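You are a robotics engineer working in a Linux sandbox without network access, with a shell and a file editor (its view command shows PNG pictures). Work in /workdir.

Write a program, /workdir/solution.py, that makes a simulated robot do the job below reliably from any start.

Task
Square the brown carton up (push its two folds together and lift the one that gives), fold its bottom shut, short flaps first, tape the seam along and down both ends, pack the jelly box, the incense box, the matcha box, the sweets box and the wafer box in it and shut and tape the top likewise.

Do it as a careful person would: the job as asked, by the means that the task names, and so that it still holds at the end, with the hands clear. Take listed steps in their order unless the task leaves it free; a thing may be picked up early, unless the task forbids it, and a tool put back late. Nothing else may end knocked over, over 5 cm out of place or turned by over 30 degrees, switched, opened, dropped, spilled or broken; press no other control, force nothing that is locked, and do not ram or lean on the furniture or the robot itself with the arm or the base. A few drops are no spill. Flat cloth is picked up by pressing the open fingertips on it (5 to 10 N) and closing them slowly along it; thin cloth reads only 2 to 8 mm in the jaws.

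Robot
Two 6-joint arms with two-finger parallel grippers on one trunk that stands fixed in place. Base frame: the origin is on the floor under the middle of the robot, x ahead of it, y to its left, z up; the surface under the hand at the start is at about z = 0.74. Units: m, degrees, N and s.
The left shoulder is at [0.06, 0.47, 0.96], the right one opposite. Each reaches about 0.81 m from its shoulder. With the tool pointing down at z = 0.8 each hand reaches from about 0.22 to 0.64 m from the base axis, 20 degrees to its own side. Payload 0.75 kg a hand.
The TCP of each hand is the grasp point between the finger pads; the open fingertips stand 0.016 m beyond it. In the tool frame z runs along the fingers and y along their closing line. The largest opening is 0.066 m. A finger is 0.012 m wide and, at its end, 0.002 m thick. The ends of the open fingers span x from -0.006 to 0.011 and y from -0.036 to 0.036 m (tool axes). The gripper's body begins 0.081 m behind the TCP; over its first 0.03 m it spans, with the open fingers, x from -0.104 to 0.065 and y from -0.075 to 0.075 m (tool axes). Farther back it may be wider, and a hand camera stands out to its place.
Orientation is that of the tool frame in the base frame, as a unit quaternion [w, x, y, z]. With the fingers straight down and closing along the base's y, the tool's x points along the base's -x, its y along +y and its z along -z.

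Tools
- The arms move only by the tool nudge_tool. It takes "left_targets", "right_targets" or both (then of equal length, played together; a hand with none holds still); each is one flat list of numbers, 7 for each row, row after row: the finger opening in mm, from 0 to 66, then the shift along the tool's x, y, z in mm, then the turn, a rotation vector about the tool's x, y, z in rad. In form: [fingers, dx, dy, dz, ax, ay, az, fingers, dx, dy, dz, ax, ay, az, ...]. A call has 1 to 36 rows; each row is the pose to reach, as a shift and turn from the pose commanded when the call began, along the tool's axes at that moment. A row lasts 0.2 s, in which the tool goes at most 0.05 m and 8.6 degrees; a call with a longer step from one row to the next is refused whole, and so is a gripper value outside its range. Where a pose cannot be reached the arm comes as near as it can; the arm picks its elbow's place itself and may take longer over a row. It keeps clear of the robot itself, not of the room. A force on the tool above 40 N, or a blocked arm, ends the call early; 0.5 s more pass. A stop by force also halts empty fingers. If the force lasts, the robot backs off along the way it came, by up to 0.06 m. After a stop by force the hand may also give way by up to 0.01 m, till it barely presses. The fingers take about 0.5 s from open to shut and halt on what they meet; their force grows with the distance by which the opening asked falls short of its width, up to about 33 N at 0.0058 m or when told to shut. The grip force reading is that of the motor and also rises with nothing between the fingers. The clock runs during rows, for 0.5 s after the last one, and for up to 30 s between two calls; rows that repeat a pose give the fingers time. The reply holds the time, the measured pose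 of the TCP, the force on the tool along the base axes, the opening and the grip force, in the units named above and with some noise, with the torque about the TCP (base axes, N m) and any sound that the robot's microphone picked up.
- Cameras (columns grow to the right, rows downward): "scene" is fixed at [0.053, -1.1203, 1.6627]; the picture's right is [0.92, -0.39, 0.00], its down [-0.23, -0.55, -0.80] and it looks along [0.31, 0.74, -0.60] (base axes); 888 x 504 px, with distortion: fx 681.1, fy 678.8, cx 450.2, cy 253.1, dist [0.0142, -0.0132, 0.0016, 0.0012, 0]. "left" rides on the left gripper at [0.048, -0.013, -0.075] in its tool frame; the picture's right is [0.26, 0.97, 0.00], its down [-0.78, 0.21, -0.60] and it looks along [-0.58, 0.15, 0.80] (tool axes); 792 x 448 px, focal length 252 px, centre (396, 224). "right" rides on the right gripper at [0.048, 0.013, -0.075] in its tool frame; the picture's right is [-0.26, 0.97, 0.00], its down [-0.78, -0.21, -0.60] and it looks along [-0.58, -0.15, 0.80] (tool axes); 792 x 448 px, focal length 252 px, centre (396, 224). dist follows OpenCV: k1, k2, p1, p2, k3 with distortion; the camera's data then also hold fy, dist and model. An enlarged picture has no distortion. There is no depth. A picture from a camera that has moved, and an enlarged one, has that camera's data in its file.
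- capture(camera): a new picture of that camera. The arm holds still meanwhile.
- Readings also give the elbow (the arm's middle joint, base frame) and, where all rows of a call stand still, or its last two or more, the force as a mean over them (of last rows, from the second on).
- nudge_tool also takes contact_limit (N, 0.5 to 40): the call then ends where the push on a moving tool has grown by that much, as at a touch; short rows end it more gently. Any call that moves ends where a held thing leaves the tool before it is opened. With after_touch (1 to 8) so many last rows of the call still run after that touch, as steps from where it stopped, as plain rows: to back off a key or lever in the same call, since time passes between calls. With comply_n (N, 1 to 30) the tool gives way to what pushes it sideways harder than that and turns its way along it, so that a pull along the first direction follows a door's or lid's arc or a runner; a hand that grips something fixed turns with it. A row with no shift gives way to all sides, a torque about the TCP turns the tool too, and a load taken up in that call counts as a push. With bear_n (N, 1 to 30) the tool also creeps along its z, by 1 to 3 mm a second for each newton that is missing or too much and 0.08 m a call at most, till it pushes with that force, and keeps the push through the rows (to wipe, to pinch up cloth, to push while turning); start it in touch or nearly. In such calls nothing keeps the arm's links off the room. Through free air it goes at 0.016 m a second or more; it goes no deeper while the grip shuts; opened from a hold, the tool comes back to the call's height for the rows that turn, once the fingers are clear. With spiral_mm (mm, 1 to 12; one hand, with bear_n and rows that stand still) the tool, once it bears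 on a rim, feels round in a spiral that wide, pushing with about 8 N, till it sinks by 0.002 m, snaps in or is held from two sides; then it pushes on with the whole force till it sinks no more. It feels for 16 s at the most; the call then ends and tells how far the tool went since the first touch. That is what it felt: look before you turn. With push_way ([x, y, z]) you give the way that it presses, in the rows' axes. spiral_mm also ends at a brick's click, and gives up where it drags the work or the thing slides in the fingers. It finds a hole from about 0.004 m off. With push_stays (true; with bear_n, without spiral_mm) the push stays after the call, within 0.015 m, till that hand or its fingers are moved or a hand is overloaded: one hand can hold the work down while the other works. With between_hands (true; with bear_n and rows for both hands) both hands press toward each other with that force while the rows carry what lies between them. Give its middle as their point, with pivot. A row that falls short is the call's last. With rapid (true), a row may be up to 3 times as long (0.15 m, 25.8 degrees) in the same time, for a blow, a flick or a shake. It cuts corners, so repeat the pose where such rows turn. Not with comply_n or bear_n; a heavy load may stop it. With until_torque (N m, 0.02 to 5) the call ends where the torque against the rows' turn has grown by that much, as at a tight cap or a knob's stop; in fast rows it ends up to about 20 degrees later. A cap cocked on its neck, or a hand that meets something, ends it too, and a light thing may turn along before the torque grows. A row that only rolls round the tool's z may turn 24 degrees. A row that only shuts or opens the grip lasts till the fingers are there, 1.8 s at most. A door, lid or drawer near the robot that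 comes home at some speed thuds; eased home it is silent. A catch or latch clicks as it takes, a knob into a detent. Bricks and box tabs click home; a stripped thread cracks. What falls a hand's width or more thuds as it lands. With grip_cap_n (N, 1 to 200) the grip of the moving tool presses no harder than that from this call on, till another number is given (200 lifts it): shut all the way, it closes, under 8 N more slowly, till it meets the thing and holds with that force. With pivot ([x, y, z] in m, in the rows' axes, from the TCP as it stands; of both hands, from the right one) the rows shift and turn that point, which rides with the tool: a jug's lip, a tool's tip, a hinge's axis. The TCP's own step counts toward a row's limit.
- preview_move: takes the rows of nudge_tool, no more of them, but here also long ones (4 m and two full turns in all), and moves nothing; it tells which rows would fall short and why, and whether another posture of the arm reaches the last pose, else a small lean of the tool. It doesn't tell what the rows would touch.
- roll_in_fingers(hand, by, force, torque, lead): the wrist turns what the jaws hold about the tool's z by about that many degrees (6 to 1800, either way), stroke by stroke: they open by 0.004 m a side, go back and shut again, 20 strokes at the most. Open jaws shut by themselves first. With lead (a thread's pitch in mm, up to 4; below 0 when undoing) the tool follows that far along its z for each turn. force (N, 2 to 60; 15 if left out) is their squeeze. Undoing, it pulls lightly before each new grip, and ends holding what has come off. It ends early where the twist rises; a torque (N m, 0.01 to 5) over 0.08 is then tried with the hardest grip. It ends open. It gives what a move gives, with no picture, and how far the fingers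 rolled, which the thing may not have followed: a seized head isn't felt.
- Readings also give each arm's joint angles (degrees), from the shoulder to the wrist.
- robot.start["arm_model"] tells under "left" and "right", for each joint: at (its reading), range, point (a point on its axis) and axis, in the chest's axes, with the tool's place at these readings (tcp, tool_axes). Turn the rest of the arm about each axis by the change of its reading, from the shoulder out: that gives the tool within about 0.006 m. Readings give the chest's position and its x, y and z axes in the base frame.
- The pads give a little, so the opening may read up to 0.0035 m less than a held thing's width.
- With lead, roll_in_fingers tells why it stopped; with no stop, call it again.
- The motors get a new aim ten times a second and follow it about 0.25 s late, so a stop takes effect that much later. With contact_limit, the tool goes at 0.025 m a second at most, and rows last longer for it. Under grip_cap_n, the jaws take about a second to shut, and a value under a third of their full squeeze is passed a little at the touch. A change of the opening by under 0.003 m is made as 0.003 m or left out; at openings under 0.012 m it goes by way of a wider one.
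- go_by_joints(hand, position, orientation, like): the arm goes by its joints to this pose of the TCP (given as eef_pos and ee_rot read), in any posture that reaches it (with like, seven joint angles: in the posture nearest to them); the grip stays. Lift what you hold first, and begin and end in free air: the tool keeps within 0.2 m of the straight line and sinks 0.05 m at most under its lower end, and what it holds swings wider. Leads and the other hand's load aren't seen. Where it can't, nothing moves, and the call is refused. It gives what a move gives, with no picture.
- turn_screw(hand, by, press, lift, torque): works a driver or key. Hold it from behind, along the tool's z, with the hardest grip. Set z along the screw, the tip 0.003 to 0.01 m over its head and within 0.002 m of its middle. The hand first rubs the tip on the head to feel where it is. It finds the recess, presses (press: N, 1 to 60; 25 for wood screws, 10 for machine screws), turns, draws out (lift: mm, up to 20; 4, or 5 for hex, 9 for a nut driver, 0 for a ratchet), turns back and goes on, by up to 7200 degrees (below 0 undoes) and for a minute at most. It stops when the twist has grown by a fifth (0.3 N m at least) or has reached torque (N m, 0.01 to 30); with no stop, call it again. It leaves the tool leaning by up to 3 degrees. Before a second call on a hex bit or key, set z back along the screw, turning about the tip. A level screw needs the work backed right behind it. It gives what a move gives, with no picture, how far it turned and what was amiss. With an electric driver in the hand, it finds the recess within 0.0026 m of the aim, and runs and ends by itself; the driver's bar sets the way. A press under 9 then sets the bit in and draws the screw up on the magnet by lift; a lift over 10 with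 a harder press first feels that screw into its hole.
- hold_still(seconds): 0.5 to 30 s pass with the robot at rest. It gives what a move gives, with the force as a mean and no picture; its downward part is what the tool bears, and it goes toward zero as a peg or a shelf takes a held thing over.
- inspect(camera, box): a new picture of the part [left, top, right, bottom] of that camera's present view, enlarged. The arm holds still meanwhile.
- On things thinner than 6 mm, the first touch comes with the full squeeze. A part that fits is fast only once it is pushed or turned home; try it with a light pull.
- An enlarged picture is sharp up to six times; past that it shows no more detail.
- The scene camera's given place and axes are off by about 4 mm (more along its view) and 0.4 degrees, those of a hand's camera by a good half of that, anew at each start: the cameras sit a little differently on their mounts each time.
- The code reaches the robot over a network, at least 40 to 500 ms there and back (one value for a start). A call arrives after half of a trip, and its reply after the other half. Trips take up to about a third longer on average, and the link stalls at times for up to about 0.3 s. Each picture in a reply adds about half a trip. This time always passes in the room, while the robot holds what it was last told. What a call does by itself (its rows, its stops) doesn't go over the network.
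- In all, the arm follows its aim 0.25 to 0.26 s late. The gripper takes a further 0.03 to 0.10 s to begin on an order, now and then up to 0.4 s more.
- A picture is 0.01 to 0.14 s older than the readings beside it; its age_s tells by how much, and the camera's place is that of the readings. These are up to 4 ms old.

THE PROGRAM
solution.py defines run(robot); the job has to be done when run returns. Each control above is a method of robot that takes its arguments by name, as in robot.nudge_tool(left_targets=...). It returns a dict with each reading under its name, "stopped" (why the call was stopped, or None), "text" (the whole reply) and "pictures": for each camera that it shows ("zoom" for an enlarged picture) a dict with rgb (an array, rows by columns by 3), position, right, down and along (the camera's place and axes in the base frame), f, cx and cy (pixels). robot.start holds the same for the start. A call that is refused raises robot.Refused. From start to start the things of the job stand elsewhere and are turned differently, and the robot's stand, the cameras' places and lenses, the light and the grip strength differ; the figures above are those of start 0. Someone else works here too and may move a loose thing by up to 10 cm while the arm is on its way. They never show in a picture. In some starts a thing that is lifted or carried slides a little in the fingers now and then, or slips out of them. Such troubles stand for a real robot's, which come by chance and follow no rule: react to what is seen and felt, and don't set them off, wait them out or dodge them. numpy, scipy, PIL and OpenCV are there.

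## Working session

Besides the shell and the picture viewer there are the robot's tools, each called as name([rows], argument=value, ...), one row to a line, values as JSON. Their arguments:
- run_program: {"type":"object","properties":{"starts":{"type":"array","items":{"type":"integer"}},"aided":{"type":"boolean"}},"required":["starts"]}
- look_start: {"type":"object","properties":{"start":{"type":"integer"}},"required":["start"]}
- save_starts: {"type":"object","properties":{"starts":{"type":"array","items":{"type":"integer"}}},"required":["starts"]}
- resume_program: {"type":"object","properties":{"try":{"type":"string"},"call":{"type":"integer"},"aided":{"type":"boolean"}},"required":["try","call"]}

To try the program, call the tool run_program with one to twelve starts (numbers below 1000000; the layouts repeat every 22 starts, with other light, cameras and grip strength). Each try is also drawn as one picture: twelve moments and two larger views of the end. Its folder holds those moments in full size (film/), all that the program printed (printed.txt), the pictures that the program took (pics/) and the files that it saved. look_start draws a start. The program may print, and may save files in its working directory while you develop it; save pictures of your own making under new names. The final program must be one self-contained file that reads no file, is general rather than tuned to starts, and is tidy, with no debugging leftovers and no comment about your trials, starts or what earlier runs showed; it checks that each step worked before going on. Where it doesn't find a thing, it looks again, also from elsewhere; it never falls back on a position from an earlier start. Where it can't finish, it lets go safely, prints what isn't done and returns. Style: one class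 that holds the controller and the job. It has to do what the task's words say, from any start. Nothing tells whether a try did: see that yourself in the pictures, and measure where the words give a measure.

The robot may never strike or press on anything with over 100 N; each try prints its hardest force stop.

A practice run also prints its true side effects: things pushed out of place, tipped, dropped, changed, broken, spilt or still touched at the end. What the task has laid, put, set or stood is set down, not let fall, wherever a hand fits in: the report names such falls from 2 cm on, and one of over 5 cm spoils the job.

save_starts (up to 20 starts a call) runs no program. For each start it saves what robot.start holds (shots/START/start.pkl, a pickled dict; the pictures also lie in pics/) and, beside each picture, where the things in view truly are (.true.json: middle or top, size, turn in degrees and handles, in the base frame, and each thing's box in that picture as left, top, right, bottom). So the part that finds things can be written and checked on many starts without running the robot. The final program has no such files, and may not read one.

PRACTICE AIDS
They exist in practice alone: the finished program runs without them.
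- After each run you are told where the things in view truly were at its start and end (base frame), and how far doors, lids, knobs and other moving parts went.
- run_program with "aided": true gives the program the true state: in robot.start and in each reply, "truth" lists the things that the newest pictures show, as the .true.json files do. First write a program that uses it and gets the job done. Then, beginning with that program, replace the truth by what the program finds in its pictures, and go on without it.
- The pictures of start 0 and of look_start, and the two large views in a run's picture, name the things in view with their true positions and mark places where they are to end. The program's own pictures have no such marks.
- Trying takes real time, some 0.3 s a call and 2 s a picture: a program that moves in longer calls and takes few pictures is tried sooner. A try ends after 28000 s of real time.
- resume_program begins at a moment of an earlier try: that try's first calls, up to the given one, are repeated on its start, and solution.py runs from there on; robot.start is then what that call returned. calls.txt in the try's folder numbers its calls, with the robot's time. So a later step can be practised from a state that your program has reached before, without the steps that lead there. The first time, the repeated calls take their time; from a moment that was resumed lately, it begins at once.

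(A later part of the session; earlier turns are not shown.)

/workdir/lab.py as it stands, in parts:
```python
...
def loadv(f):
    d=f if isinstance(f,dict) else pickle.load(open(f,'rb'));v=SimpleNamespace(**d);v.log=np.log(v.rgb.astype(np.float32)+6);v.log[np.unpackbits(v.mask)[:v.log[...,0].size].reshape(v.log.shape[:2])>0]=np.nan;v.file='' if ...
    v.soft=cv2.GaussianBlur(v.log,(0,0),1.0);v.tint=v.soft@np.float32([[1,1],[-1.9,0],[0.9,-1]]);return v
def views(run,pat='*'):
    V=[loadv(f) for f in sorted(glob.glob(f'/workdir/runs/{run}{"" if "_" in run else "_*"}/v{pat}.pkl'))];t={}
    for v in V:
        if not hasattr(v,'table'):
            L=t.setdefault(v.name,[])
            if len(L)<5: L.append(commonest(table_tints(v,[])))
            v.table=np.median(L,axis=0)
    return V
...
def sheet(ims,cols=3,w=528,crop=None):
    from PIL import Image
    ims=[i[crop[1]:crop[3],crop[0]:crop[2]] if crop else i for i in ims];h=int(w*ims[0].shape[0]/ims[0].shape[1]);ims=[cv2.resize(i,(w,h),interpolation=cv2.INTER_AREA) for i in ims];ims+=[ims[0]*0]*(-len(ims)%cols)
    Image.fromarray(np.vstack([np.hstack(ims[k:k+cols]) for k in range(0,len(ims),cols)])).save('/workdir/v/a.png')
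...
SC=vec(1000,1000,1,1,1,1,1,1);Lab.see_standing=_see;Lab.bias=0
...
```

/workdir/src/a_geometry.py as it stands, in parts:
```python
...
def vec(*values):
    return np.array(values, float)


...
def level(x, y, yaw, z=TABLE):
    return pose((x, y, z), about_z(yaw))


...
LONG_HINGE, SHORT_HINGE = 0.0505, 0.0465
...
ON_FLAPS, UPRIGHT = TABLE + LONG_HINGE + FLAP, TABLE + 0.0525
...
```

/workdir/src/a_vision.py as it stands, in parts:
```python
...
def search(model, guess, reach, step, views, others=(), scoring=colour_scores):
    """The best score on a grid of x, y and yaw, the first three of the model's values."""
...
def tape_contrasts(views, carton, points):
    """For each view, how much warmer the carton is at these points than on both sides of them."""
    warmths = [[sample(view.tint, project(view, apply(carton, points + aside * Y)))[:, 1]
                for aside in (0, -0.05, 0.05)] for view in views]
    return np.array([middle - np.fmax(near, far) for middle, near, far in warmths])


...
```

View /workdir/v/a.png

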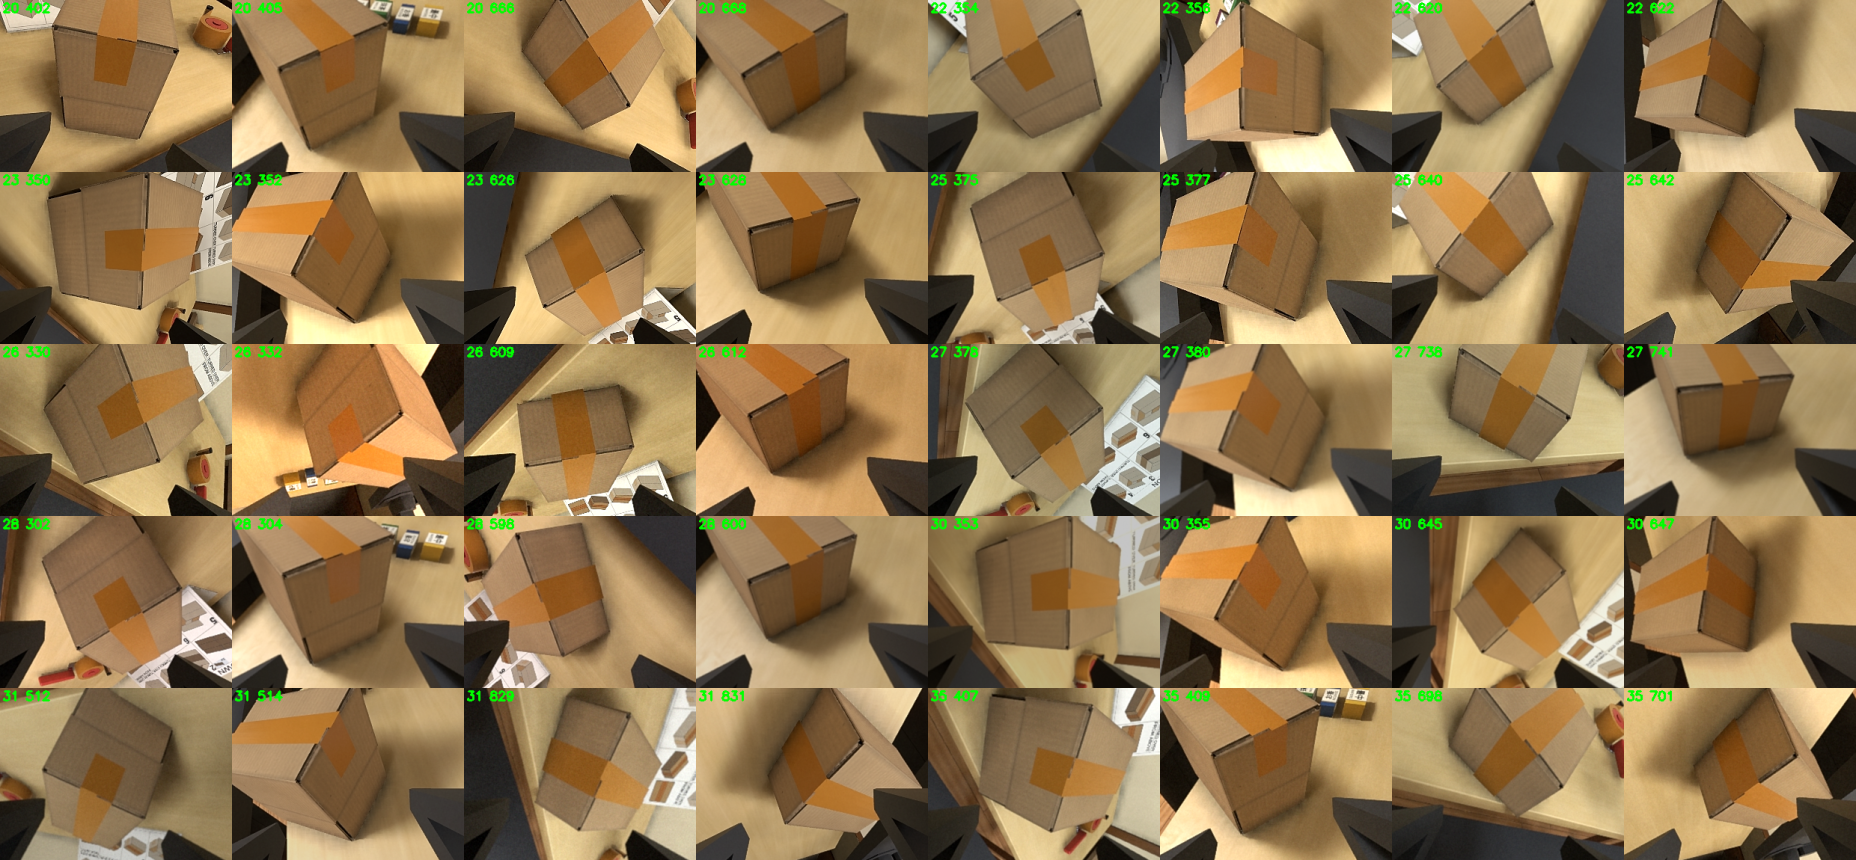

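```bash
cd /workdir && grep -B4 -A4 'sweets box is not' runs/111_start23/log.txt | cut -c1-170; echo; grep -B3 -A7 '!454' runs/111_start26/log.txt | cut -c1-190; echo; sed -n '/^\[parked/,/^\[stand/p' runs/111_start31/log.txt | cut -c1-130;  sed -n '/^\[shut2/,$p' runs/111_start31/log.txt | grep -v '^   !' | cut -c1-150 | tr '\n' '~' | sed 's/~   low score/ L/g' | tr '~' '\n'
```

```text
[found call 57 t=193]
#70 shift_box jelly l 0/0 off -0,-1,0 err 2,1,0
#80 find_boxes j:1,1,0 i:2,1,0 m:3,2,0 s:2,1,1 w:1,2,0
#80 shift_box sweets l 0/0 off -3,-199,82 err 2,1,1
#86 shift_box RAISED the sweets box is not in the fingers
Trouble: the sweets box is not in the fingers
#94 find_boxes j:1,1,-0 i:1,2,0 m:2,2,-0 s:0,-11,1 w:1,2,-0
#106 shift_box sweets l 0/0 off 0,1,1 err 1,1,1
#118 shift_box wafer l 12/-0 off 1,4,-0 err 1,2,-0
#130 shift_box incense l 12/5 off -0,3,0 err 1,2,0

#414 see_packed wafer -87,-10,-27 yaw 2 tilt 0 e0,0,-0 | mid 352,-2,792 yaw 87.9 +v tilt 
#432 see_packed matcha 27,-11,-27 yaw 1 tilt 7 e-0,2,-0 tilt7 | mid 352,-2,792 yaw 87.9 +v tilt 
#448 see_packed matcha 84,-9,-26 yaw 2 tilt 0 e1,1,-0 | mid 351,-3,792 yaw 88.7 +v tilt 
   !454 stopped in row 4 (left hand): the force on the tool passed its limit at 40 N (the readings are from after the stop); the commanded pose is now the measured one
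     q 42,24,108,0,42,-49 F-2,1,2
Trouble: a move was cut short: stopped in row 4 (left hand): the force on the tool passed its limit at 40 N (the readings are from after the stop); the commanded pose is now the measured one
#462 true 352,-3,-91,92,-31,0,-29,0 err -0,1,0,-0,-0,-1,1,-1 score 221  
#464 see_packed  | mid 351,-3,792 yaw 88.7 +v tilt 
#482 see_packed jelly 25,-10,-30 yaw -1 tilt 6 e0,1,0 tilt6 | mid 351,-3,792 yaw 88.7 +v tilt 
#499 see_packed incense -26,-8,-32 yaw -1 tilt 7 e0,-2,1 tilt7 | mid 351,-1,792 yaw 88.7 +v tilt 
#516 see_packed jelly 23,-11,-30 yaw -1 tilt 6; incense -26,-8,-32 yaw 0 tilt 7; matcha 85,-9,-26 yaw 2 tilt 0; sweets -1,-8,-0 yaw 1 tilt 5 e-0,1,1 tilt5; wafer -85,-11,-27 yaw 2 tilt 0 | m

[parked call 256 t=661]
#270 see_lying 388,-184,-59,2 | root 383,-185 yaw -59.3 +n tilt 0 w 2 
#277 see_lying 386,-172,-71,2 | root 381,-172 yaw -70.6 +n tilt 0 w 2 
#284 see_lying 395,-158,-77,2 | root 390,-159 yaw -76.8 +n tilt 0 w 2 
#292 see_lying 401,-169,-82,2 | root 397,-170 yaw -81.9 +n tilt 0 w 2 
#299 see_lying 404,-158,-84,2 | root 399,-159 yaw -84.3 +n tilt 0 w 2 
#306 see_lying 408,-159,-86,2 | root 403,-160 yaw -85.5 +n tilt 0 w 2 
#313 see_lying 403,-157,-85,2 | root 399,-158 yaw -84.7 +n tilt 0 w 2 
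#320 see_lying 403,-157,-84,2 | root 399,-158 yaw -84.1 +n tilt 0 w 2 
Trouble: the flat carton does not slide
#326 see_lying 404,-157,-84,2 | root 399,-158 yaw -84.1 +n tilt 0 w 2 
#335 see_lying 410,-164,-87,2 | root 405,-164 yaw -87.4 +n tilt 0 w 2 
#342 see_lying 411,-154,-88,2 | root 406,-155 yaw -88.2 +n tilt 0 w 2 
#371 calibrate 411.3,-153.8,-88.2,2.0 | root 406,-155 yaw -88.2 +n tilt 0 w 2 
#394 see_lying 412,-145,-88,23 | root 407,-146 yaw -88.6 +n tilt 0 w 23 
#408 see_lying 413,-151,-88,88 | root 409,-151 yaw -87.9 +n tilt 0 w 88 
#422 true 349,-38,-88,87,-1,0,0,-0 err 5,-0,-0,0,2,-0,-1,-0 score 125  
[stand call 422 t=1159]
[shut2 call 728 t=2064]
#738 true 381,-143,-40,92,53,89,52,89 err 4,-0,-0,0,1,2,0,2 score 137  
#748 see_held_gun H -24,0,-34 th 42.6 a 0.6 o 21.6 est -20,0,-32 41.6
#752 see_held_gun H -19,4,-31 th 42.8 a 1.3 o 21.6 est -21,0,-30 42.5
#754 roll_tape start rsr
#755 roll_tape first end rrr
#759 roll_tape seam rrrrrrs
#760 roll_tape second end rrsr
#768 put_gun_back at 396,-633,4 true 390,-634,769,4.0 tilt 0 L 71 L -57 L -43 L -39 L 82 L -49 L -31 L -44 L 15 L -21 L -69 L -27
Trouble: the standing carton was not found L 74 L -67 L -38 L -52
#790 true 380,-139,-39,92,89,90,90,90 err 5,-0,0,-1,-41,-4,-41,-0 score 99  
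#801 see_held_gun H -26,1,-32 th 44.3 a 0.9 o 21.6 est -23,0,-30 43.9
#806 see_held_gun H -22,5,-30 th 44.0 a 1.1 o 21.6 est -23,0,-30 43.8
#808 roll_tape start rsr
#809 roll_tape first end rrr
#813 roll_tape seam rrrrrrrr
#814 roll_tape second end rrsr
#823 put_gun_back at 395,-628,3 true 389,-628,769,3.0 tilt 0 L 54
#827 true 380,-132,-38,92,89,90,90,90 err 3,-1,-1,-0,-1,-2,-2,-2 score 54 taped 
#829 has_tail left True
#831 has_tail right True
[done call 831 t=2549]
The carton is packed and taped.
```

```bash
cd /workdir && cat src/g_fold.py; grep -n "TAPE_PATH = " -B3 -A12 src/a_geometry.py
```

```text
    # ------------------------------------------------------------ the standing carton

    def note_standing(self, height, values):
        """Keep x, y, yaw, the corner angle and the near, right, far and left flaps' angles."""
        if wrap(values[2] + 65) ** 2 > 90 ** 2:
            values = vec(*values[:2], values[2] + 180, values[3], *np.roll(values[4:], 2))
        self.height, self.standing = height, vec(*values[:2], wrap(values[2]), *values[3:])
        self.carton = level(*self.standing[:3], height)
        self.things['carton'] = standing_carton(height, self.standing)

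    def expect(self, place=None, **flaps):
        """Note what a move should have made of the carton."""
        values = self.standing.copy()
        values[:3] = values[:3] if place is None else place
        for name, angle in flaps.items():
            values[4 + FLAPS.index(name)] = angle
        self.note_standing(self.height, values)

    def flap(self, name):
        return self.standing[4 + FLAPS.index(name)]

    def see_standing(self):
        """Find the standing carton again, with the angles of its flaps and the tape on them."""
        others, self.seen, middle = self.obstacles('carton'), False, self.carton[:3, 3]
        for reach, away, spread in (((0.12, 0.12, 36), 0.44, 0.7), ((0.2, 0.2, 88), 0.5, 1.0),
                                    ((0.2, 0.2, 88), 0.5, 1.6)):
            views = list(map(trace_lines, self.carton_views(HANDS, middle + 0.04 * Z, 48, away, spread)))
            other = ON_FLAPS if self.height == UPRIGHT else UPRIGHT
            for height, corner in ((self.height, self.standing[3]), (ON_FLAPS, 68), (ON_FLAPS, 112), (other, 90)):
                expected = np.r_[self.standing[:3], corner, self.standing[4:]]
                score, values = match_standing(height, expected, reach, views, others)
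                tops = [top for top in (height, ON_FLAPS) if has_tape(views, level(*values[:3], top))]
                if score > (40 if tops else 90):
                    self.seen, self.taped = True, bool(tops)
                    if self.taped:
                        return self.note_standing(tops[0], np.r_[values[:4], [88] * 4])
                    return self.note_standing(height, values)
            middle = (self.carton[:3, 3] + vec(*values[:2], self.height)) / 2
        raise RuntimeError('the standing carton was not found')

    def at_corner(self, hand, slant, tilt, press):
        """In the carton's frame, open fingers astride of the hand's own upright edge."""
        out = SIDE[hand] * heading(-slant)
        corner = SIDE[hand] * vec(0.1135 - 0.033 * sin(slant), 0.033 * cos(slant) - 0.0785, 0)
        rotation, height = leaning(out, tilt), 0.8515 if self.height == ON_FLAPS else 0.81
        return tips_at(corner + out * (0.003 - press) - 0.003 * rotation[:, 0]
                       + (height - self.height) * Z, rotation, 0.016)

    def cage_way(self, hand, goal):
        """A hand's way when the carton is slid to x, y, yaw between both."""
        frames = [level(*place, self.height) for place in np.linspace(self.standing[:3], goal, 6)]
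        ways = []
        for tilt, slant in itertools.product((55, 48), (35, 25, 45, 18)):
            off, on = (self.at_corner(hand, slant, tilt, press) for press in (-0.04, 0.004))
            ways.append([shifted(frames[0] @ off, 0.07 * Z), frames[0] @ off,
                         *(frame @ on for frame in frames),
                         frames[-1] @ off, shifted(frames[-1] @ off, 0.07 * Z)])
        return self.best_way(hand, ways, WIDE)

    def best_way(self, hand, ways, opening, target='carton'):
        """The first of the ways that is easy to follow and clear of all but its target."""
        def ease(way):
            return min(self.entry(hand, way)[0], 6)
        ways = sorted(ways, key=ease, reverse=True)
        return next((way for way in ways if self.is_open(hand, way, opening, [target])), ways[0])

    def stretch(self, ways, first, last=None, **options):
        """Follow a stretch of each hand's way."""
        self.follow({hand: way[first:last] for hand, way in ways.items()}, **options)

    def is_at(self, goal, within=0.01):
        return steps(self.carton, level(*goal, self.height), within, 6) == 1

    def slide_carton(self, goal):
        ways = {hand: self.cage_way(hand, goal) for hand in HANDS}
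        self.enter(ways, WIDE)
        self.stretch(ways, 1, 2)
        self.stretch(ways, 2, 3, speed=0.05)
        self.stretch(ways, 3, 8, speed=0.06, turn=15)
        self.expect(goal)
        self.stretch(ways, 8)

    def true_up(self):
        """Pinch both short flaps of the open tube and bring it, square, to the bench."""
        goal, ways = vec(*BENCH[ON_FLAPS], 92), {}
        for hand in HANDS:
            options, slope = [], self.flap(hand)
            for facing, tilt in itertools.product((0, 180), (0, 15)):
                def pinch(x, y, yaw, corner, back=0.0):
                    wall = level(x, y, yaw, ON_FLAPS) @ pose(
                        SIDE[hand] * X * (LENGTH + BOARD) / 2 + SHORT_HINGE * Z, about_z(corner - 90))
                    return (wall @ pose((0, 0, 0), about_y(-SIDE[hand] * slope) @ spin(tilt * X))
                            @ pose((0.035 + back) * Z, leaning(heading(facing - 90), 0)))
                options.append([pinch(*self.standing[:4], 0.08),
                                *(pinch(*stop) for stop in np.linspace(self.standing[:4], goal, 5)),
                                pinch(*goal, 0.08)])
            ways[hand] = self.best_way(hand, options, 0.04)
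        self.enter(ways, 0.04)
        self.stretch(ways, 1, 2, speed=0.08)
        self.pinch_card(*HANDS)
        self.stretch(ways, 2, 6, speed=0.05, turn=15, hold=2)
        self.note_standing(ON_FLAPS, vec(*goal, *self.standing[4:]))
        for hand in HANDS:
            self.grip(hand, 0.03)
        self.stretch(ways, 6)

    def bring_carton(self, goal, within=0.01):
        self.persist('slide the carton', functools.partial(self.slide_carton, goal),
                     lambda: self.is_at(goal, within))

    def persist(self, what, step, is_done, tries=4):
        """Take a step with the standing carton and look at it, until it is done."""
        if not self.seen:
            self.see_standing()
        for _ in range(tries):
            if is_done():
                return
            try:
                step()
            except RuntimeError as trouble:
                self.recover(trouble)
            self.see_standing()
        if not is_done():
            raise TimeoutError(f'could not {what}')

    # ------------------------------------------------------------ folding the flaps

    def at_flap(self, name, angle, rotation, radius, off, along=0.0):
        """The tips so far up a flap and off its outer face, when the flap is at this angle."""
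        k = FLAPS.index(name)
        out = heading(90 * k - 90)
        hinge = out * LENGTH / 2 + Z * SHORT_HINGE if k % 2 else out * WIDTH / 2 + Z * LONG_HINGE
        return self.carton @ tips_at(hinge + along * X + radius * (Z * cos(angle) - out * sin(angle))
                                     + off * (out * cos(angle) + Z * sin(angle)), rotation)

    def bend_short_flaps(self):
        """Bend both short flaps in at once, so far that they stay nearly shut."""
        ways = {}
        for hand in HANDS:
            out = SIDE[hand] * X
            arc = [self.at_flap(hand, angle, leaning(out, np.interp(angle, (0, 60, 90, 138), (8, 44, 45, 37))),
                                np.interp(angle, (90, 138), (0.05, 0.043)), 0.009)
                   for angle in (0, 30, 60, 90, 115, 138, 115, 90, 60)]
            aside = shifted(arc[0], self.carton[:3, :3] @ out * 0.025)
            ways[hand] = [shifted(aside, 0.06 * Z), aside, *arc,
                          shifted(arc[-1], self.carton[:3, :3] @ out * 0.03 + 0.05 * Z)]
        self.enter(ways, 0.05)
        self.stretch(ways, 1, 2)
        self.stretch(ways, 2, 8, speed=0.07)
        self.wait(5)
        self.expect(left=74, right=74)
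        self.stretch(ways, 8, speed=0.1)

    def long_flap_way(self, hand):
        """The way on which a hand turns its long flap by the corner, which does not push the
        carton away, and then presses it down with the outer finger."""
        name, side, ways = LONG_FLAP[hand], SIDE[hand], []
        for tilt in (55, 65, 45):
            def at(angle, turned, off, opening=0.0):
                turn = spin(side * turned * X)
                tool = self.at_flap(name, angle, turn @ leaning(side * X, tilt), 0.058, off, side * 0.087)
                return shifted(tool, self.carton[:3, :3] @ turn @ Y * -side * opening / 2)
            held = [at(angle, angle, BOARD / 2) for angle in np.linspace(self.flap(name), 50, 4)]
            pressed = [at(angle, turned, 0.006, 0.034)
                       for angle, turned in ((50, 25), (62, 0), (80, -12), (105, -12))]
            down = at(105, -12, 0.008)
            above, outside = (shifted(down, 0.07 * Z + side * by * self.carton[:3, 1]) for by in (0.02, 0.04))
            lead = [held[0] @ pose(-0.07 * Z), *held, *pressed] if self.flap(name) < FOLDED else [outside]
            ways.append([*lead, down, above])
        return self.best_way(hand, ways, 0.034)

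    def wedge_tool(self, above, along=0.0):
        return self.carton @ tips_at(vec(along, 0.035, SHORT_HINGE + above), leaning(-Y, 0), 0.016)

    def wedge_short_flaps(self):
        """Spread the right hand's fingers between the short flaps and take these down level."""
        above, angles = 0.011, np.arange(-20, 21, 0.5)
        self.move('right', self.wedge_tool(above), speed=0.05)
        self.grip('right', WIDE)
        for _ in range(14):
            tips = apply(inverse(self.carton) @ self.tool('right'), 0.016 * Z)[2] - SHORT_HINGE
            gaps = (LENGTH - 2 * FLAP * np.cos(np.radians(angles))
                    - 0.77 * (BOARD + FLAP * np.sin(np.radians(angles)) - tips))
            rise = angles[np.abs(gaps - self.read_opening('right')).argmin()]
            if rise <= -3:
                return
            while self.arms['right'].opening > self.read_opening('right') + 0.004:
                self.arms['right'].opening -= 0.003
            above -= 0.005 if rise > 8 else 0.003
            self.move('right', self.wedge_tool(above), speed=0.03)
        raise RuntimeError('the short flaps slipped from the fingers')

    def fold_long_flap(self, hand, way):
        """Fold a long flap that stands between the hand's fingers, and keep it down."""
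        self.pinch_card(hand)
        self.move(hand, *way[2:5], speed=0.05, turn=20)
        self.grip(hand, 0.034)
        self.move(hand, *way[5:9], speed=0.05)
        self.arms[hand].opening = 0.012
        self.move(hand, way[9], speed=0.05, hold=1)

    def fold_over_wedge(self, way):
        """Fold the near flap over the short ones while the right hand holds them level."""
        wedge = [self.wedge_tool(0.06, 0.15), self.wedge_tool(0.05)]
        self.enter({'left': way}, 0.04)
        self.enter({'right': wedge + [self.wedge_tool(-0.02)]}, 0.05)
        self.follow({'left': way[1:2], 'right': wedge[1:]})
        self.wedge_short_flaps()
        self.fold_long_flap('left', way)
        self.grip('right', 0.03)
        self.move('right', *wedge[::-1])

    def fold_long_flaps(self):
        """Bring both long flaps down and hold them so for a while, so that they stay half shut."""
        ways = {hand: self.long_flap_way(hand) for hand in HANDS}
        for k, hand in enumerate(sorted(HANDS, key=lambda hand: self.flap(LONG_FLAP[hand]) < FOLDED)):
            way = ways[hand]
            if self.flap(LONG_FLAP[hand]) >= FOLDED:
                self.enter({hand: way}, 0.012)
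                self.move(hand, way[1], speed=0.05)
            elif k == 0:
                self.fold_over_wedge(way)
            else:
                self.enter({hand: way}, 0.04)
                self.move(hand, way[1])
                self.fold_long_flap(hand, way)
            self.expect(left=88, right=88, **{LONG_FLAP[hand]: 90})
        self.wait(5)
        self.expect(near=52, far=52)
        self.stretch(ways, -1, speed=0.05)

    def fold_flaps(self):
        shorts = self.flap('left'), self.flap('right')
        if max(self.flap('near'), self.flap('far')) >= FOLDED:
            self.bring_carton(BENCH[self.height], 0.03)
        else:
            if self.height == UPRIGHT or max(shorts) > 45 or abs(self.standing[2] + 90) > 35:
                self.bring_carton(BENCH[self.height], 0.017 if self.height == ON_FLAPS else 0.01)
            if self.height == ON_FLAPS and max(shorts) <= 45:
                self.persist('stand the carton square', self.true_up, lambda: (
                    self.is_at(BENCH[ON_FLAPS], 0.017) and abs(self.standing[3] - 90) < 3.5))
            if min(shorts) < 62:
                return self.bend_short_flaps()
        return self.fold_long_flaps()

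    def shut_end(self):
        """Fold the upper end shut, short flaps first."""
        self.persist('fold the flaps', self.fold_flaps, lambda: self.standing[4:].min() >= FOLDED, 8)
365-
366-# Where the roller is sent, in mm along the seam and above it, and how far the gun's nose dips.
367-# The path lies inside the carton by as much as the arm has to give to press the tape on.
368:TAPE_PATH = {
369-    'approach': ((150, 35, 75), (135, -50, 85)),
370-    'start': ((125, -50, 85), (87, -50, 85), (87, -30, 85)),
371-    'first end': ((87, -5, 85), (90, 5, 85), (98, 13, 85), (100, 23, 83), (92, 16, 81), (88, 2, 79),
372-                  (30, -2, 72)),
373-    'seam': ((-40, -8, 50), (-95, -14, 24), (-110, -18, 20), (-130, -16, 18), (-146, -10, 18),
374-             (-162, -3, 18)),
375-    'second end': ((-112, -3, 18), (-103, -5, 18), (-102, -40, 23)),
376-    'leave': ((-145, -43, 24), (-180, -45, 35), (-180, 50, 45), (-100, 125, 45))}
377-
378-
379-def lying_gun(values):
380-    return placed(level(*values, TABLE + GUN_HEIGHT), GUN)
```

```bash
cd /workdir && cat > /tmp/a.py <<'E'
from lab import *
V=views('111_start31','07[7-9]*')+views('111_start31','082*');W=views('111_start26','045*')
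print([(v.call,v.name) for v in V],[(v.call,v.name) for v in W])
for v in W: print(v.call,[(n[0],v.truth[n+' box']['centre'],v.truth[n+' box']['yaw']) for n in('jelly','sweets','incense')])
ims=[v.rgb[0:300,180:620] for v in V if v.call in(770,771,772,773,774,775,776,777,825,827)][:6]+[v.rgb[0:300,180:620] for v in W][:2]
sheet(ims,4,440)
E
python - < /tmp/a.py; sed -n 448,456p runs/111_start26/calls.txt | tr '\n' ';'; for r in 111_start20 111_start27 111_start31 110_start21; do grep -B7 -A1 -E 'roll_tape seam .*s' runs/$r/log.txt | grep -v '^   !' | cut -c1-120; done; echo; grep -h -B1 'roll_tape start' runs/11[01]_*/log.txt | grep -c see_held;  for f in runs/11[01]_*/log.txt; do grep -v '^   !' $f | awk '/see_held_gun/{h=$0} /roll_tape seam/{print $NF, h}'; done | awk '{print ($1~/s/?"SNAP":"ok"),$5,$7,$9,$13,$14}' | sort | column -c 200
```

```text
[(770, 'left'), (772, 'right'), (774, 'left'), (776, 'right'), (778, 'left'), (780, 'right'), (784, 'left'), (786, 'right'), (788, 'left'), (790, 'right'), (794, 'right'), (796, 'right'), (823, 'right'), (825, 'left'), (827, 'right'), (829, 'left')] [(451, 'left'), (453, 'left')]
451 [('j', [0.365, 0.213, 0.756], -90.0), ('s', [0.297, 0.207, 0.756], 90.0), ('i', [0.503, 0.211, 0.754], 90.0)]
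453 [('j', [0.365, 0.213, 0.756], -90.0), ('s', [0.297, 0.207, 0.756], 90.0), ('i', [0.503, 0.211, 0.754], 90.0)]
448 1345.2 s capture;449 1351.6 s nudge_tool;450 1356.9 s nudge_tool;451 1357.0 s capture;452 1358.6 s nudge_tool;453 1358.7 s capture;454 1360.4 s nudge_tool;455 1361.6 s nudge_tool;456 1363.0 s nudge_tool;[shut call 306 t=969]
#316 true 387,-141,-39,87,53,89,52,89 err -2,1,0,0,-1,0,-0,1 score 148  
#326 see_held_gun H -15,-0,-28 th 37.8 a 0.7 o 21.7 est -16,0,-31 37.7
#331 see_held_gun H -18,-1,-28 th 37.6 a 0.7 o 21.7 est -17,0,-31 37.5
#333 roll_tape start r
#334 roll_tape first end rrr
#338 roll_tape seam rrrrrrsr
#339 roll_tape second end rr
#637 true 387,-142,-41,92,53,89,52,89 err 1,1,0,-0,0,0,-0,2 score 119  
#648 see_held_gun H -18,0,-33 th 38.6 a 0.7 o 21.8 est -17,0,-32 39.1
#653 see_held_gun H -15,0,-31 th 39.2 a 0.6 o 21.8 est -16,0,-32 38.9
#655 roll_tape start rsr
#656 roll_tape first end rrr
#660 roll_tape seam rrrrrrs
#738 true 381,-143,-40,92,53,89,52,89 err 4,-0,-0,0,1,2,0,2 score 137  
#748 see_held_gun H -24,0,-34 th 42.6 a 0.6 o 21.6 est -20,0,-32 41.6
#752 see_held_gun H -19,4,-31 th 42.8 a 1.3 o 21.6 est -21,0,-30 42.5
#754 roll_tape start rsr
#755 roll_tape first end rrr
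#759 roll_tape seam rrrrrrs
#586 true 384,-136,-39,92,53,89,52,89 err 2,-5,-0,0,-1,-3,1,2 score 152  
#597 see_held_gun H -22,-5,-25 th 44.5 a 1.8 o 21.6 est -19,-0,-23 46.7
#601 see_held_gun H -29,5,-24 th 44.5 a 1.0 o 21.6 est -25,0,-29 44.6
#603 roll_tape start rsr
#604 roll_tape first end rrr
#608 roll_tape seam rrrrrsr

19bash: column: command not found
```

View /workdir/v/a.png

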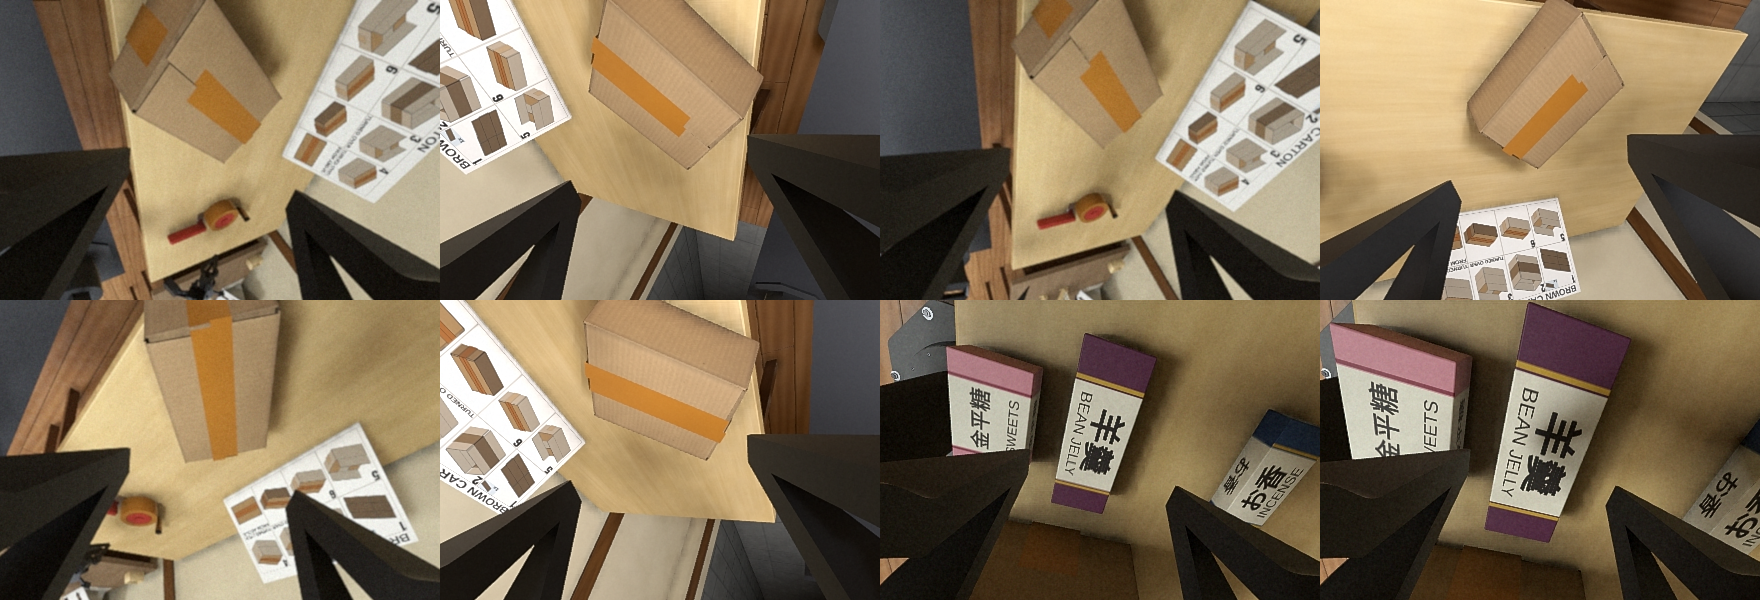

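```bash
cd /workdir; for f in runs/11[01]_*/log.txt; do grep -v '^   !' $f | awk '/see_held_gun/{h=$0} / true /{t=$5} /roll_tape start/{st=$NF} /roll_tape seam/{print $NF, h, st, t}'; done | awk '{print ($1~/s/?"SNAP":"ok"),($14=="rsr"?"top":"bot"),$5,$7,$9,"e",$13,$14,$15,$16}' | sort | cut -c1-75 | paste - - 
```

```text
SNAP bot -15,0,-31 39.2 0.6 e -16,0,-32 38.9 rsr 1,1,0,-0,0,0,-0,2	SNAP bot -18,-1,-28 37.6 0.7 e -17,0,-31 37.5 r -2,1,0,0,-1,0,-0,1
SNAP bot -19,4,-31 42.8 1.3 e -21,0,-30 42.5 rsr 4,-0,-0,0,1,2,0,2	SNAP bot -29,5,-24 44.5 1.0 e -25,0,-29 44.6 rsr 2,-5,-0,0,-1,-3,1,2
ok bot -11,-3,-31 39.2 0.6 e -15,-0,-31 38.7 r -0,3,-0,0,2,3,-0,1	ok bot -11,3,-30 37.8 0.3 e -14,0,-28 37.3 r 2,2,1,0,0,1,1,0
ok bot -12,-0,-30 37.8 0.2 e -14,0,-30 37.4 r -0,2,-0,1,1,1,-2,1	ok bot -12,-2,-33 37.5 0.5 e -17,-0,-32 37.0 rsr -0,4,0,-1,2,0,0,1
ok bot -13,-3,-30 38.1 0.1 e -16,0,-32 37.7 r -3,3,-0,1,1,1,-1,1	ok bot -14,-3,-30 38.6 0.5 e -16,0,-32 38.1 r -3,3,0,1,1,0,-2,3
ok bot -14,-3,-31 38.2 0.4 e -16,0,-33 37.6 rsr -2,3,0,-0,0,1,-0,2	ok bot -15,0,-32 39.4 0.5 e -15,0,-33 39.4 rsr -1,0,-0,0,-0,0,-0,1
ok bot -15,3,-33 38.7 0.2 e -17,0,-32 37.7 rsr 3,1,0,-0,1,1,0,2	ok bot -16,-1,-26 37.8 0.0 e -15,-0,-28 36.9 rsr -2,1,0,-0,-2,1,1,2
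ok bot -16,-2,-31 38.4 0.6 e -17,-0,-32 37.5 rsr -1,1,0,-0,1,1,0,3	ok bot -16,-4,-31 37.8 0.6 e -16,0,-34 37.1 r -5,2,-0,0,1,1,-0,-0
ok bot -16,0,-30 37.5 0.6 e -17,0,-30 37.2 rsr 1,0,0,-1,-2,-2,-2,-2	ok bot -16,1,-30 38.3 0.9 e -16,0,-30 38.0 r 1,1,0,1,1,1,0,2
ok bot -16,2,-32 39.1 0.3 e -16,0,-34 38.9 rsr 1,-0,-1,0,2,-0,-2,0	ok bot -17,-0,-33 37.4 0.1 e -17,0,-33 37.0 r -1,-0,0,0,1,0,-1,3
ok bot -17,-5,-31 37.7 0.4 e -16,0,-33 37.3 rsr -3,2,0,-1,1,0,1,3	ok bot -17,1,-30 36.8 0.3 e -18,0,-32 35.7 rsr 0,1,0,0,0,-0,-1,2
ok bot -17,1,-31 35.7 0.6 e -18,0,-33 35.5 r 0,2,0,1,1,1,-1,1	ok bot -18,-3,-30 35.2 -0.1 e -19,-0,-31 34.5 r -2,1,-0,0,2,2,-1,3
ok bot -18,3,-30 41.2 0.9 e -18,0,-32 40.7 r 1,-1,-0,1,1,1,1,2	ok bot -19,-1,-30 38.5 1.0 e -19,0,-33 39.3 r -2,0,0,-0,-41,-3,-41,53
ok bot -21,7,-31 37.0 0.0 e -18,0,-33 37.0 r 4,-6,-1,-0,1,1,-1,2	ok bot -21,7,-32 36.8 0.5 e -18,0,-33 37.0 rsr 4,-6,-0,-1,1,2,1,2
ok bot -22,-1,-26 41.9 0.2 e -19,0,-31 41.4 r -2,-3,-1,0,1,1,-1,0	ok bot -22,4,-29 44.8 0.6 e -22,0,-28 43.9 r 4,-1,-0,0,2,2,-1,-0
ok bot -22,5,-30 44.0 1.1 e -23,0,-30 43.8 rsr 5,-0,0,-1,-41,-4,-41,-0	ok bot -23,-0,-27 40.9 0.5 e -19,0,-31 40.4 rsr -1,-3,-1,-0,-0,1,1,1
ok bot -25,-2,-25 44.0 0.8 e -23,0,-31 44.1 r -6,-3,-1,0,2,0,-2,-1	ok bot -25,2,-27 43.0 0.0 e -20,0,-30 42.6 r 2,-5,-1,-0,2,2,-1,-0
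ok bot -25,3,-26 44.7 0.6 e -21,0,-29 44.1 rsr 1,-5,-0,-0,1,2,-2,0	ok bot -26,-3,-24 43.3 0.3 e -22,0,-30 42.5 rsr -5,-3,-1,-0,2,1,0,2
ok bot -26,5,-28 42.4 0.8 e -21,0,-31 41.8 r 1,-5,-1,1,0,-0,0,1	ok bot -27,5,-24 44.7 1.0 e -23,0,-29 44.7 rsr 1,-4,-0,0,-51,0,0,-2
ok bot -8,-1,-27 34.4 -0.7 e -10,0,-23 34.8 rsr 0,3,-0,1,1,0,-1,2	
```

```bash
cd /workdir && cat > /tmp/a.py <<'E'
from lab import *
import re,os
out=[]
seam = np.array([(along, across, LONG_HINGE + 0.005) for along in np.linspace(-0.095, 0.095, 12) for across in (-0.005, 0.005)])
for run in sorted(glob.glob('runs/11[01]_*')):
    log=open(run+'/log.txt').read();F={int(os.path.basename(f)[1:5]):f for f in glob.glob(run+'/v*.pkl')};C=sorted(F)
    over=re.search(r'\[taped call (\d+)',log);over=int(over[1]) if over else 9999
    for m in re.finditer(r'#(\d+) true (\S+) err (\S+) score (\S+) (taped)?',log):
        c=int(m[1]);val=(vec(*map(float,m[2].split(',')))+vec(*map(float,m[3].split(','))))/SC
        V=[loadv(F[k]) for k in C[C.index(c)-1:C.index(c)+1]];h=V[0].tag['height'] if V[0].tag else UPRIGHT
        sh=[]
        for top in (h,ON_FLAPS):
            k=tape_contrasts(V,level(*val[:3],top),seam);k=k[np.isfinite(k)];sh.append(round(float(np.mean(k>0.3)),2) if len(k)>=24 else -1)
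        out.append((run[5:],c,bool(m[5]),int(m[4]),h==UPRIGHT,sh,val[4:].round()))
U=[o for o in out if not o[2]];T=[o for o in out if o[2]]
print(len(U),len(T));[print(o) for o in sorted(U,key=lambda o:-max(o[5]))[:10]];print();[print(o) for o in sorted(T,key=lambda o:o[3])[:8]];print(sorted(max(o[5]) for o in T)[:6]);print();[print(o) for o in sorted(U,key=lambda o:o[3])[:6]]
E
python - < /tmp/a.py; grep -n "def standing_carton" -A28 src/a_geometry.py; grep -n "def line_scores" -B14 -A28 src/a_vision.py
```

```text
204 55
('110_start21', 627, False, 112, True, [0.81, 0.29], array([39., 79., 86., 88.]))
('111_start20', 352, False, 125, False, [0.81, 0.81], array([ 53.,  90.,  89., 148.]))
('111_start20', 363, False, 108, False, [0.81, 0.81], array([ 48.,  87.,  49., 143.]))
('111_start31', 790, False, 99, True, [0.77, 0.29], array([48., 86., 49., 90.]))
('110_start17', 341, False, 170, False, [0.25, 0.25], array([53., 90., 53., 89.]))
('111_start25', 336, False, 173, False, [0.25, 0.25], array([54., 90., 53., 91.]))
('110_start16', 303, False, 159, False, [0.21, 0.21], array([55., 92., 52., 90.]))
('111_start31', 474, False, 161, False, [0.21, 0.21], array([55., 91., 51., 89.]))
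('110_start19', 453, False, 176, False, [0.19, 0.19], array([53., 90., 52., 89.]))
('111_start26', 291, False, 159, False, [0.19, 0.19], array([54., 89., 51., 92.]))

('110_start10', 621, True, 46, True, [1.0, 0.29], array([88., 88., 88., 88.]))
('110_start16', 596, True, 51, True, [1.0, 0.29], array([88., 88., 88., 88.]))
('111_start31', 827, True, 54, True, [1.0, 0.29], array([88., 88., 88., 88.]))
('110_start11', 636, True, 58, True, [1.0, 0.29], array([88., 88., 88., 88.]))
('110_start14', 611, True, 59, True, [1.0, 0.29], array([88., 88., 88., 88.]))
('111_start31', 510, True, 61, False, [1.0, 1.0], array([88., 88., 88., 88.]))
('110_start19', 832, True, 62, True, [1.0, 0.29], array([88., 88., 88., 88.]))
('111_start25', 373, True, 63, False, [1.0, 1.0], array([88., 88., 88., 88.]))
[0.88, 0.88, 1.0, 1.0, 1.0, 1.0]

('111_start31', 790, False, 99, True, [0.77, 0.29], array([48., 86., 49., 90.]))
('111_start20', 363, False, 108, False, [0.81, 0.81], array([ 48.,  87.,  49., 143.]))
('110_start21', 627, False, 112, True, [0.81, 0.29], array([39., 79., 86., 88.]))
('111_start27', 637, False, 119, True, [0.06, 0.06], array([53., 89., 52., 91.]))
('110_start16', 292, False, 125, False, [0.0, 0.0], array([55., 89., 54., 90.]))
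('111_start20', 352, False, 125, False, [0.81, 0.81], array([ 53.,  90.,  89., 148.]))
327:def standing_carton(height, values):
328-    """The standing carton for x, y, yaw, its corner angle and the angles of its upper flaps."""
329-    lower = (0 if height == ON_FLAPS else 90,) * 4
330-    return placed(level(*values[:3], height), carton_shape(values[3], (*values[4:], *lower)))
331-
332-
333-BOXES = {'jelly': (0.110, 0.042, 0.032), 'incense': (0.100, 0.038, 0.028),
334-         'matcha': (0.075, 0.050, 0.038), 'sweets': (0.070, 0.048, 0.032),
335-         'wafer': (0.085, 0.050, 0.036)}
336-SLOTS = {name: vec(0.298 + 0.068 * k, 0.21, 90)
337-         for k, name in enumerate(('sweets', 'jelly', 'matcha', 'incense', 'wafer'))}
338-
339-# How far along the carton each box ends up; the last one lies on the two before it.
340-PACKING = {'wafer': -0.085, 'matcha': 0.085, 'jelly': 0.027, 'incense': -0.027, 'sweets': 0}
341-FLOOR = TABLE + 0.0085
342-
343-
344-def box_shape(name, size):
345-    """A box around its middle, with its label round the middle of its length."""
346-    return [part(pose(X * size[0] * place), (size[0] * share, *size[1:]), colour) for
347-            place, share, colour in ((0, 0.62, 'label'), (-0.405, 0.19, name), (0.405, 0.19, name))]
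348-
349-
350-def lying_box(name, size, values, base=TABLE):
351-    return placed(level(*values, base + size[2] / 2), box_shape(name, size))
352-
353-
354-# The tape gun around the middle of its handle: x toward its nose, y toward its roll.
355-GUN_HEIGHT = 0.029
172-    points, alongs = np.concatenate(rows).astype(np.float32).transpose(1, 0, 2)
173-    owners = np.repeat(np.eye(len(rows), dtype=np.float32), list(map(len, rows)), axis=0)
174-    lines, scores = view.lines[margin < 0.005], []
175-    for some in np.array_split((inverse(view.pose) @ motions).astype(np.float32),
176-                               len(motions) // 1000 + 1):
177-        places, ahead = (pixels(view, ends @ some[:, :3, :3].transpose(0, 2, 1) + some[:, None, :3, 3])
178-                         for ends in (points, points + 0.002 * alongs))
179-        right, down = (ahead - places).transpose(2, 0, 1)
180-        column, row = np.clip(places, 0, np.subtract(lines.shape[:0:-1], 1)).astype(int).transpose(2, 0, 1)
181-        direction = np.round(np.degrees(np.arctan2(down, right)) / 15).astype(int) % 12
182-        scores.append(lines[direction, row, column] * np.minimum(np.hypot(right, down), 1) @ owners)
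183-    return np.concatenate(scores)
184-
185-
186:def line_scores(view, shape, others, motions=np.eye(4)[None], margin=0):
187-    return board_scores(view, shape, shape + others, motions, margin).sum(1)
188-
189-
190-def loose_scores(view, shape, others, motions, margin):
191-    """Like line_scores for a carton's body, and for the best of several sets of upper flaps."""
192-    scores = board_scores(view, shape, shape[:12] + others, motions, margin)
193-    flaps = scores[:, 8:].reshape(len(motions), -1, 4)
194-    return scores[:, :8].sum(1) + np.maximum(flaps.max(1), 0).sum(1)
195-
196-
197-def search(model, guess, reach, step, views, others=(), scoring=colour_scores):
198-    """The best score on a grid of x, y and yaw, the first three of the model's values."""
199-    xs, ys, yaws = (guess[k] + step[k] * np.arange(-(reach[k] // step[k]), reach[k] // step[k] + 1)
200-                    for k in range(3))
201-    places = np.array(list(itertools.product(xs, ys)))
202-    motions = np.tile(np.eye(4), (len(places), 1, 1))
203-    motions[:, :2, 3] = places - guess[:2]
204-    best = (-math.inf, guess)
205-    for yaw in yaws:
206-        shape = model(vec(*guess[:2], yaw, *guess[3:]))
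207-        scores = sum(scoring(view, shape, list(others), motions, max(0.004, 0.7 * step[0]))
208-                     for view in views)
209-        if scores.max() > best[0]:
210-            best = (scores.max(), vec(*places[scores.argmax()], yaw, *guess[3:]))
211-    return best
212-
213-
214-def match_edges(view, shape, others, window):
```

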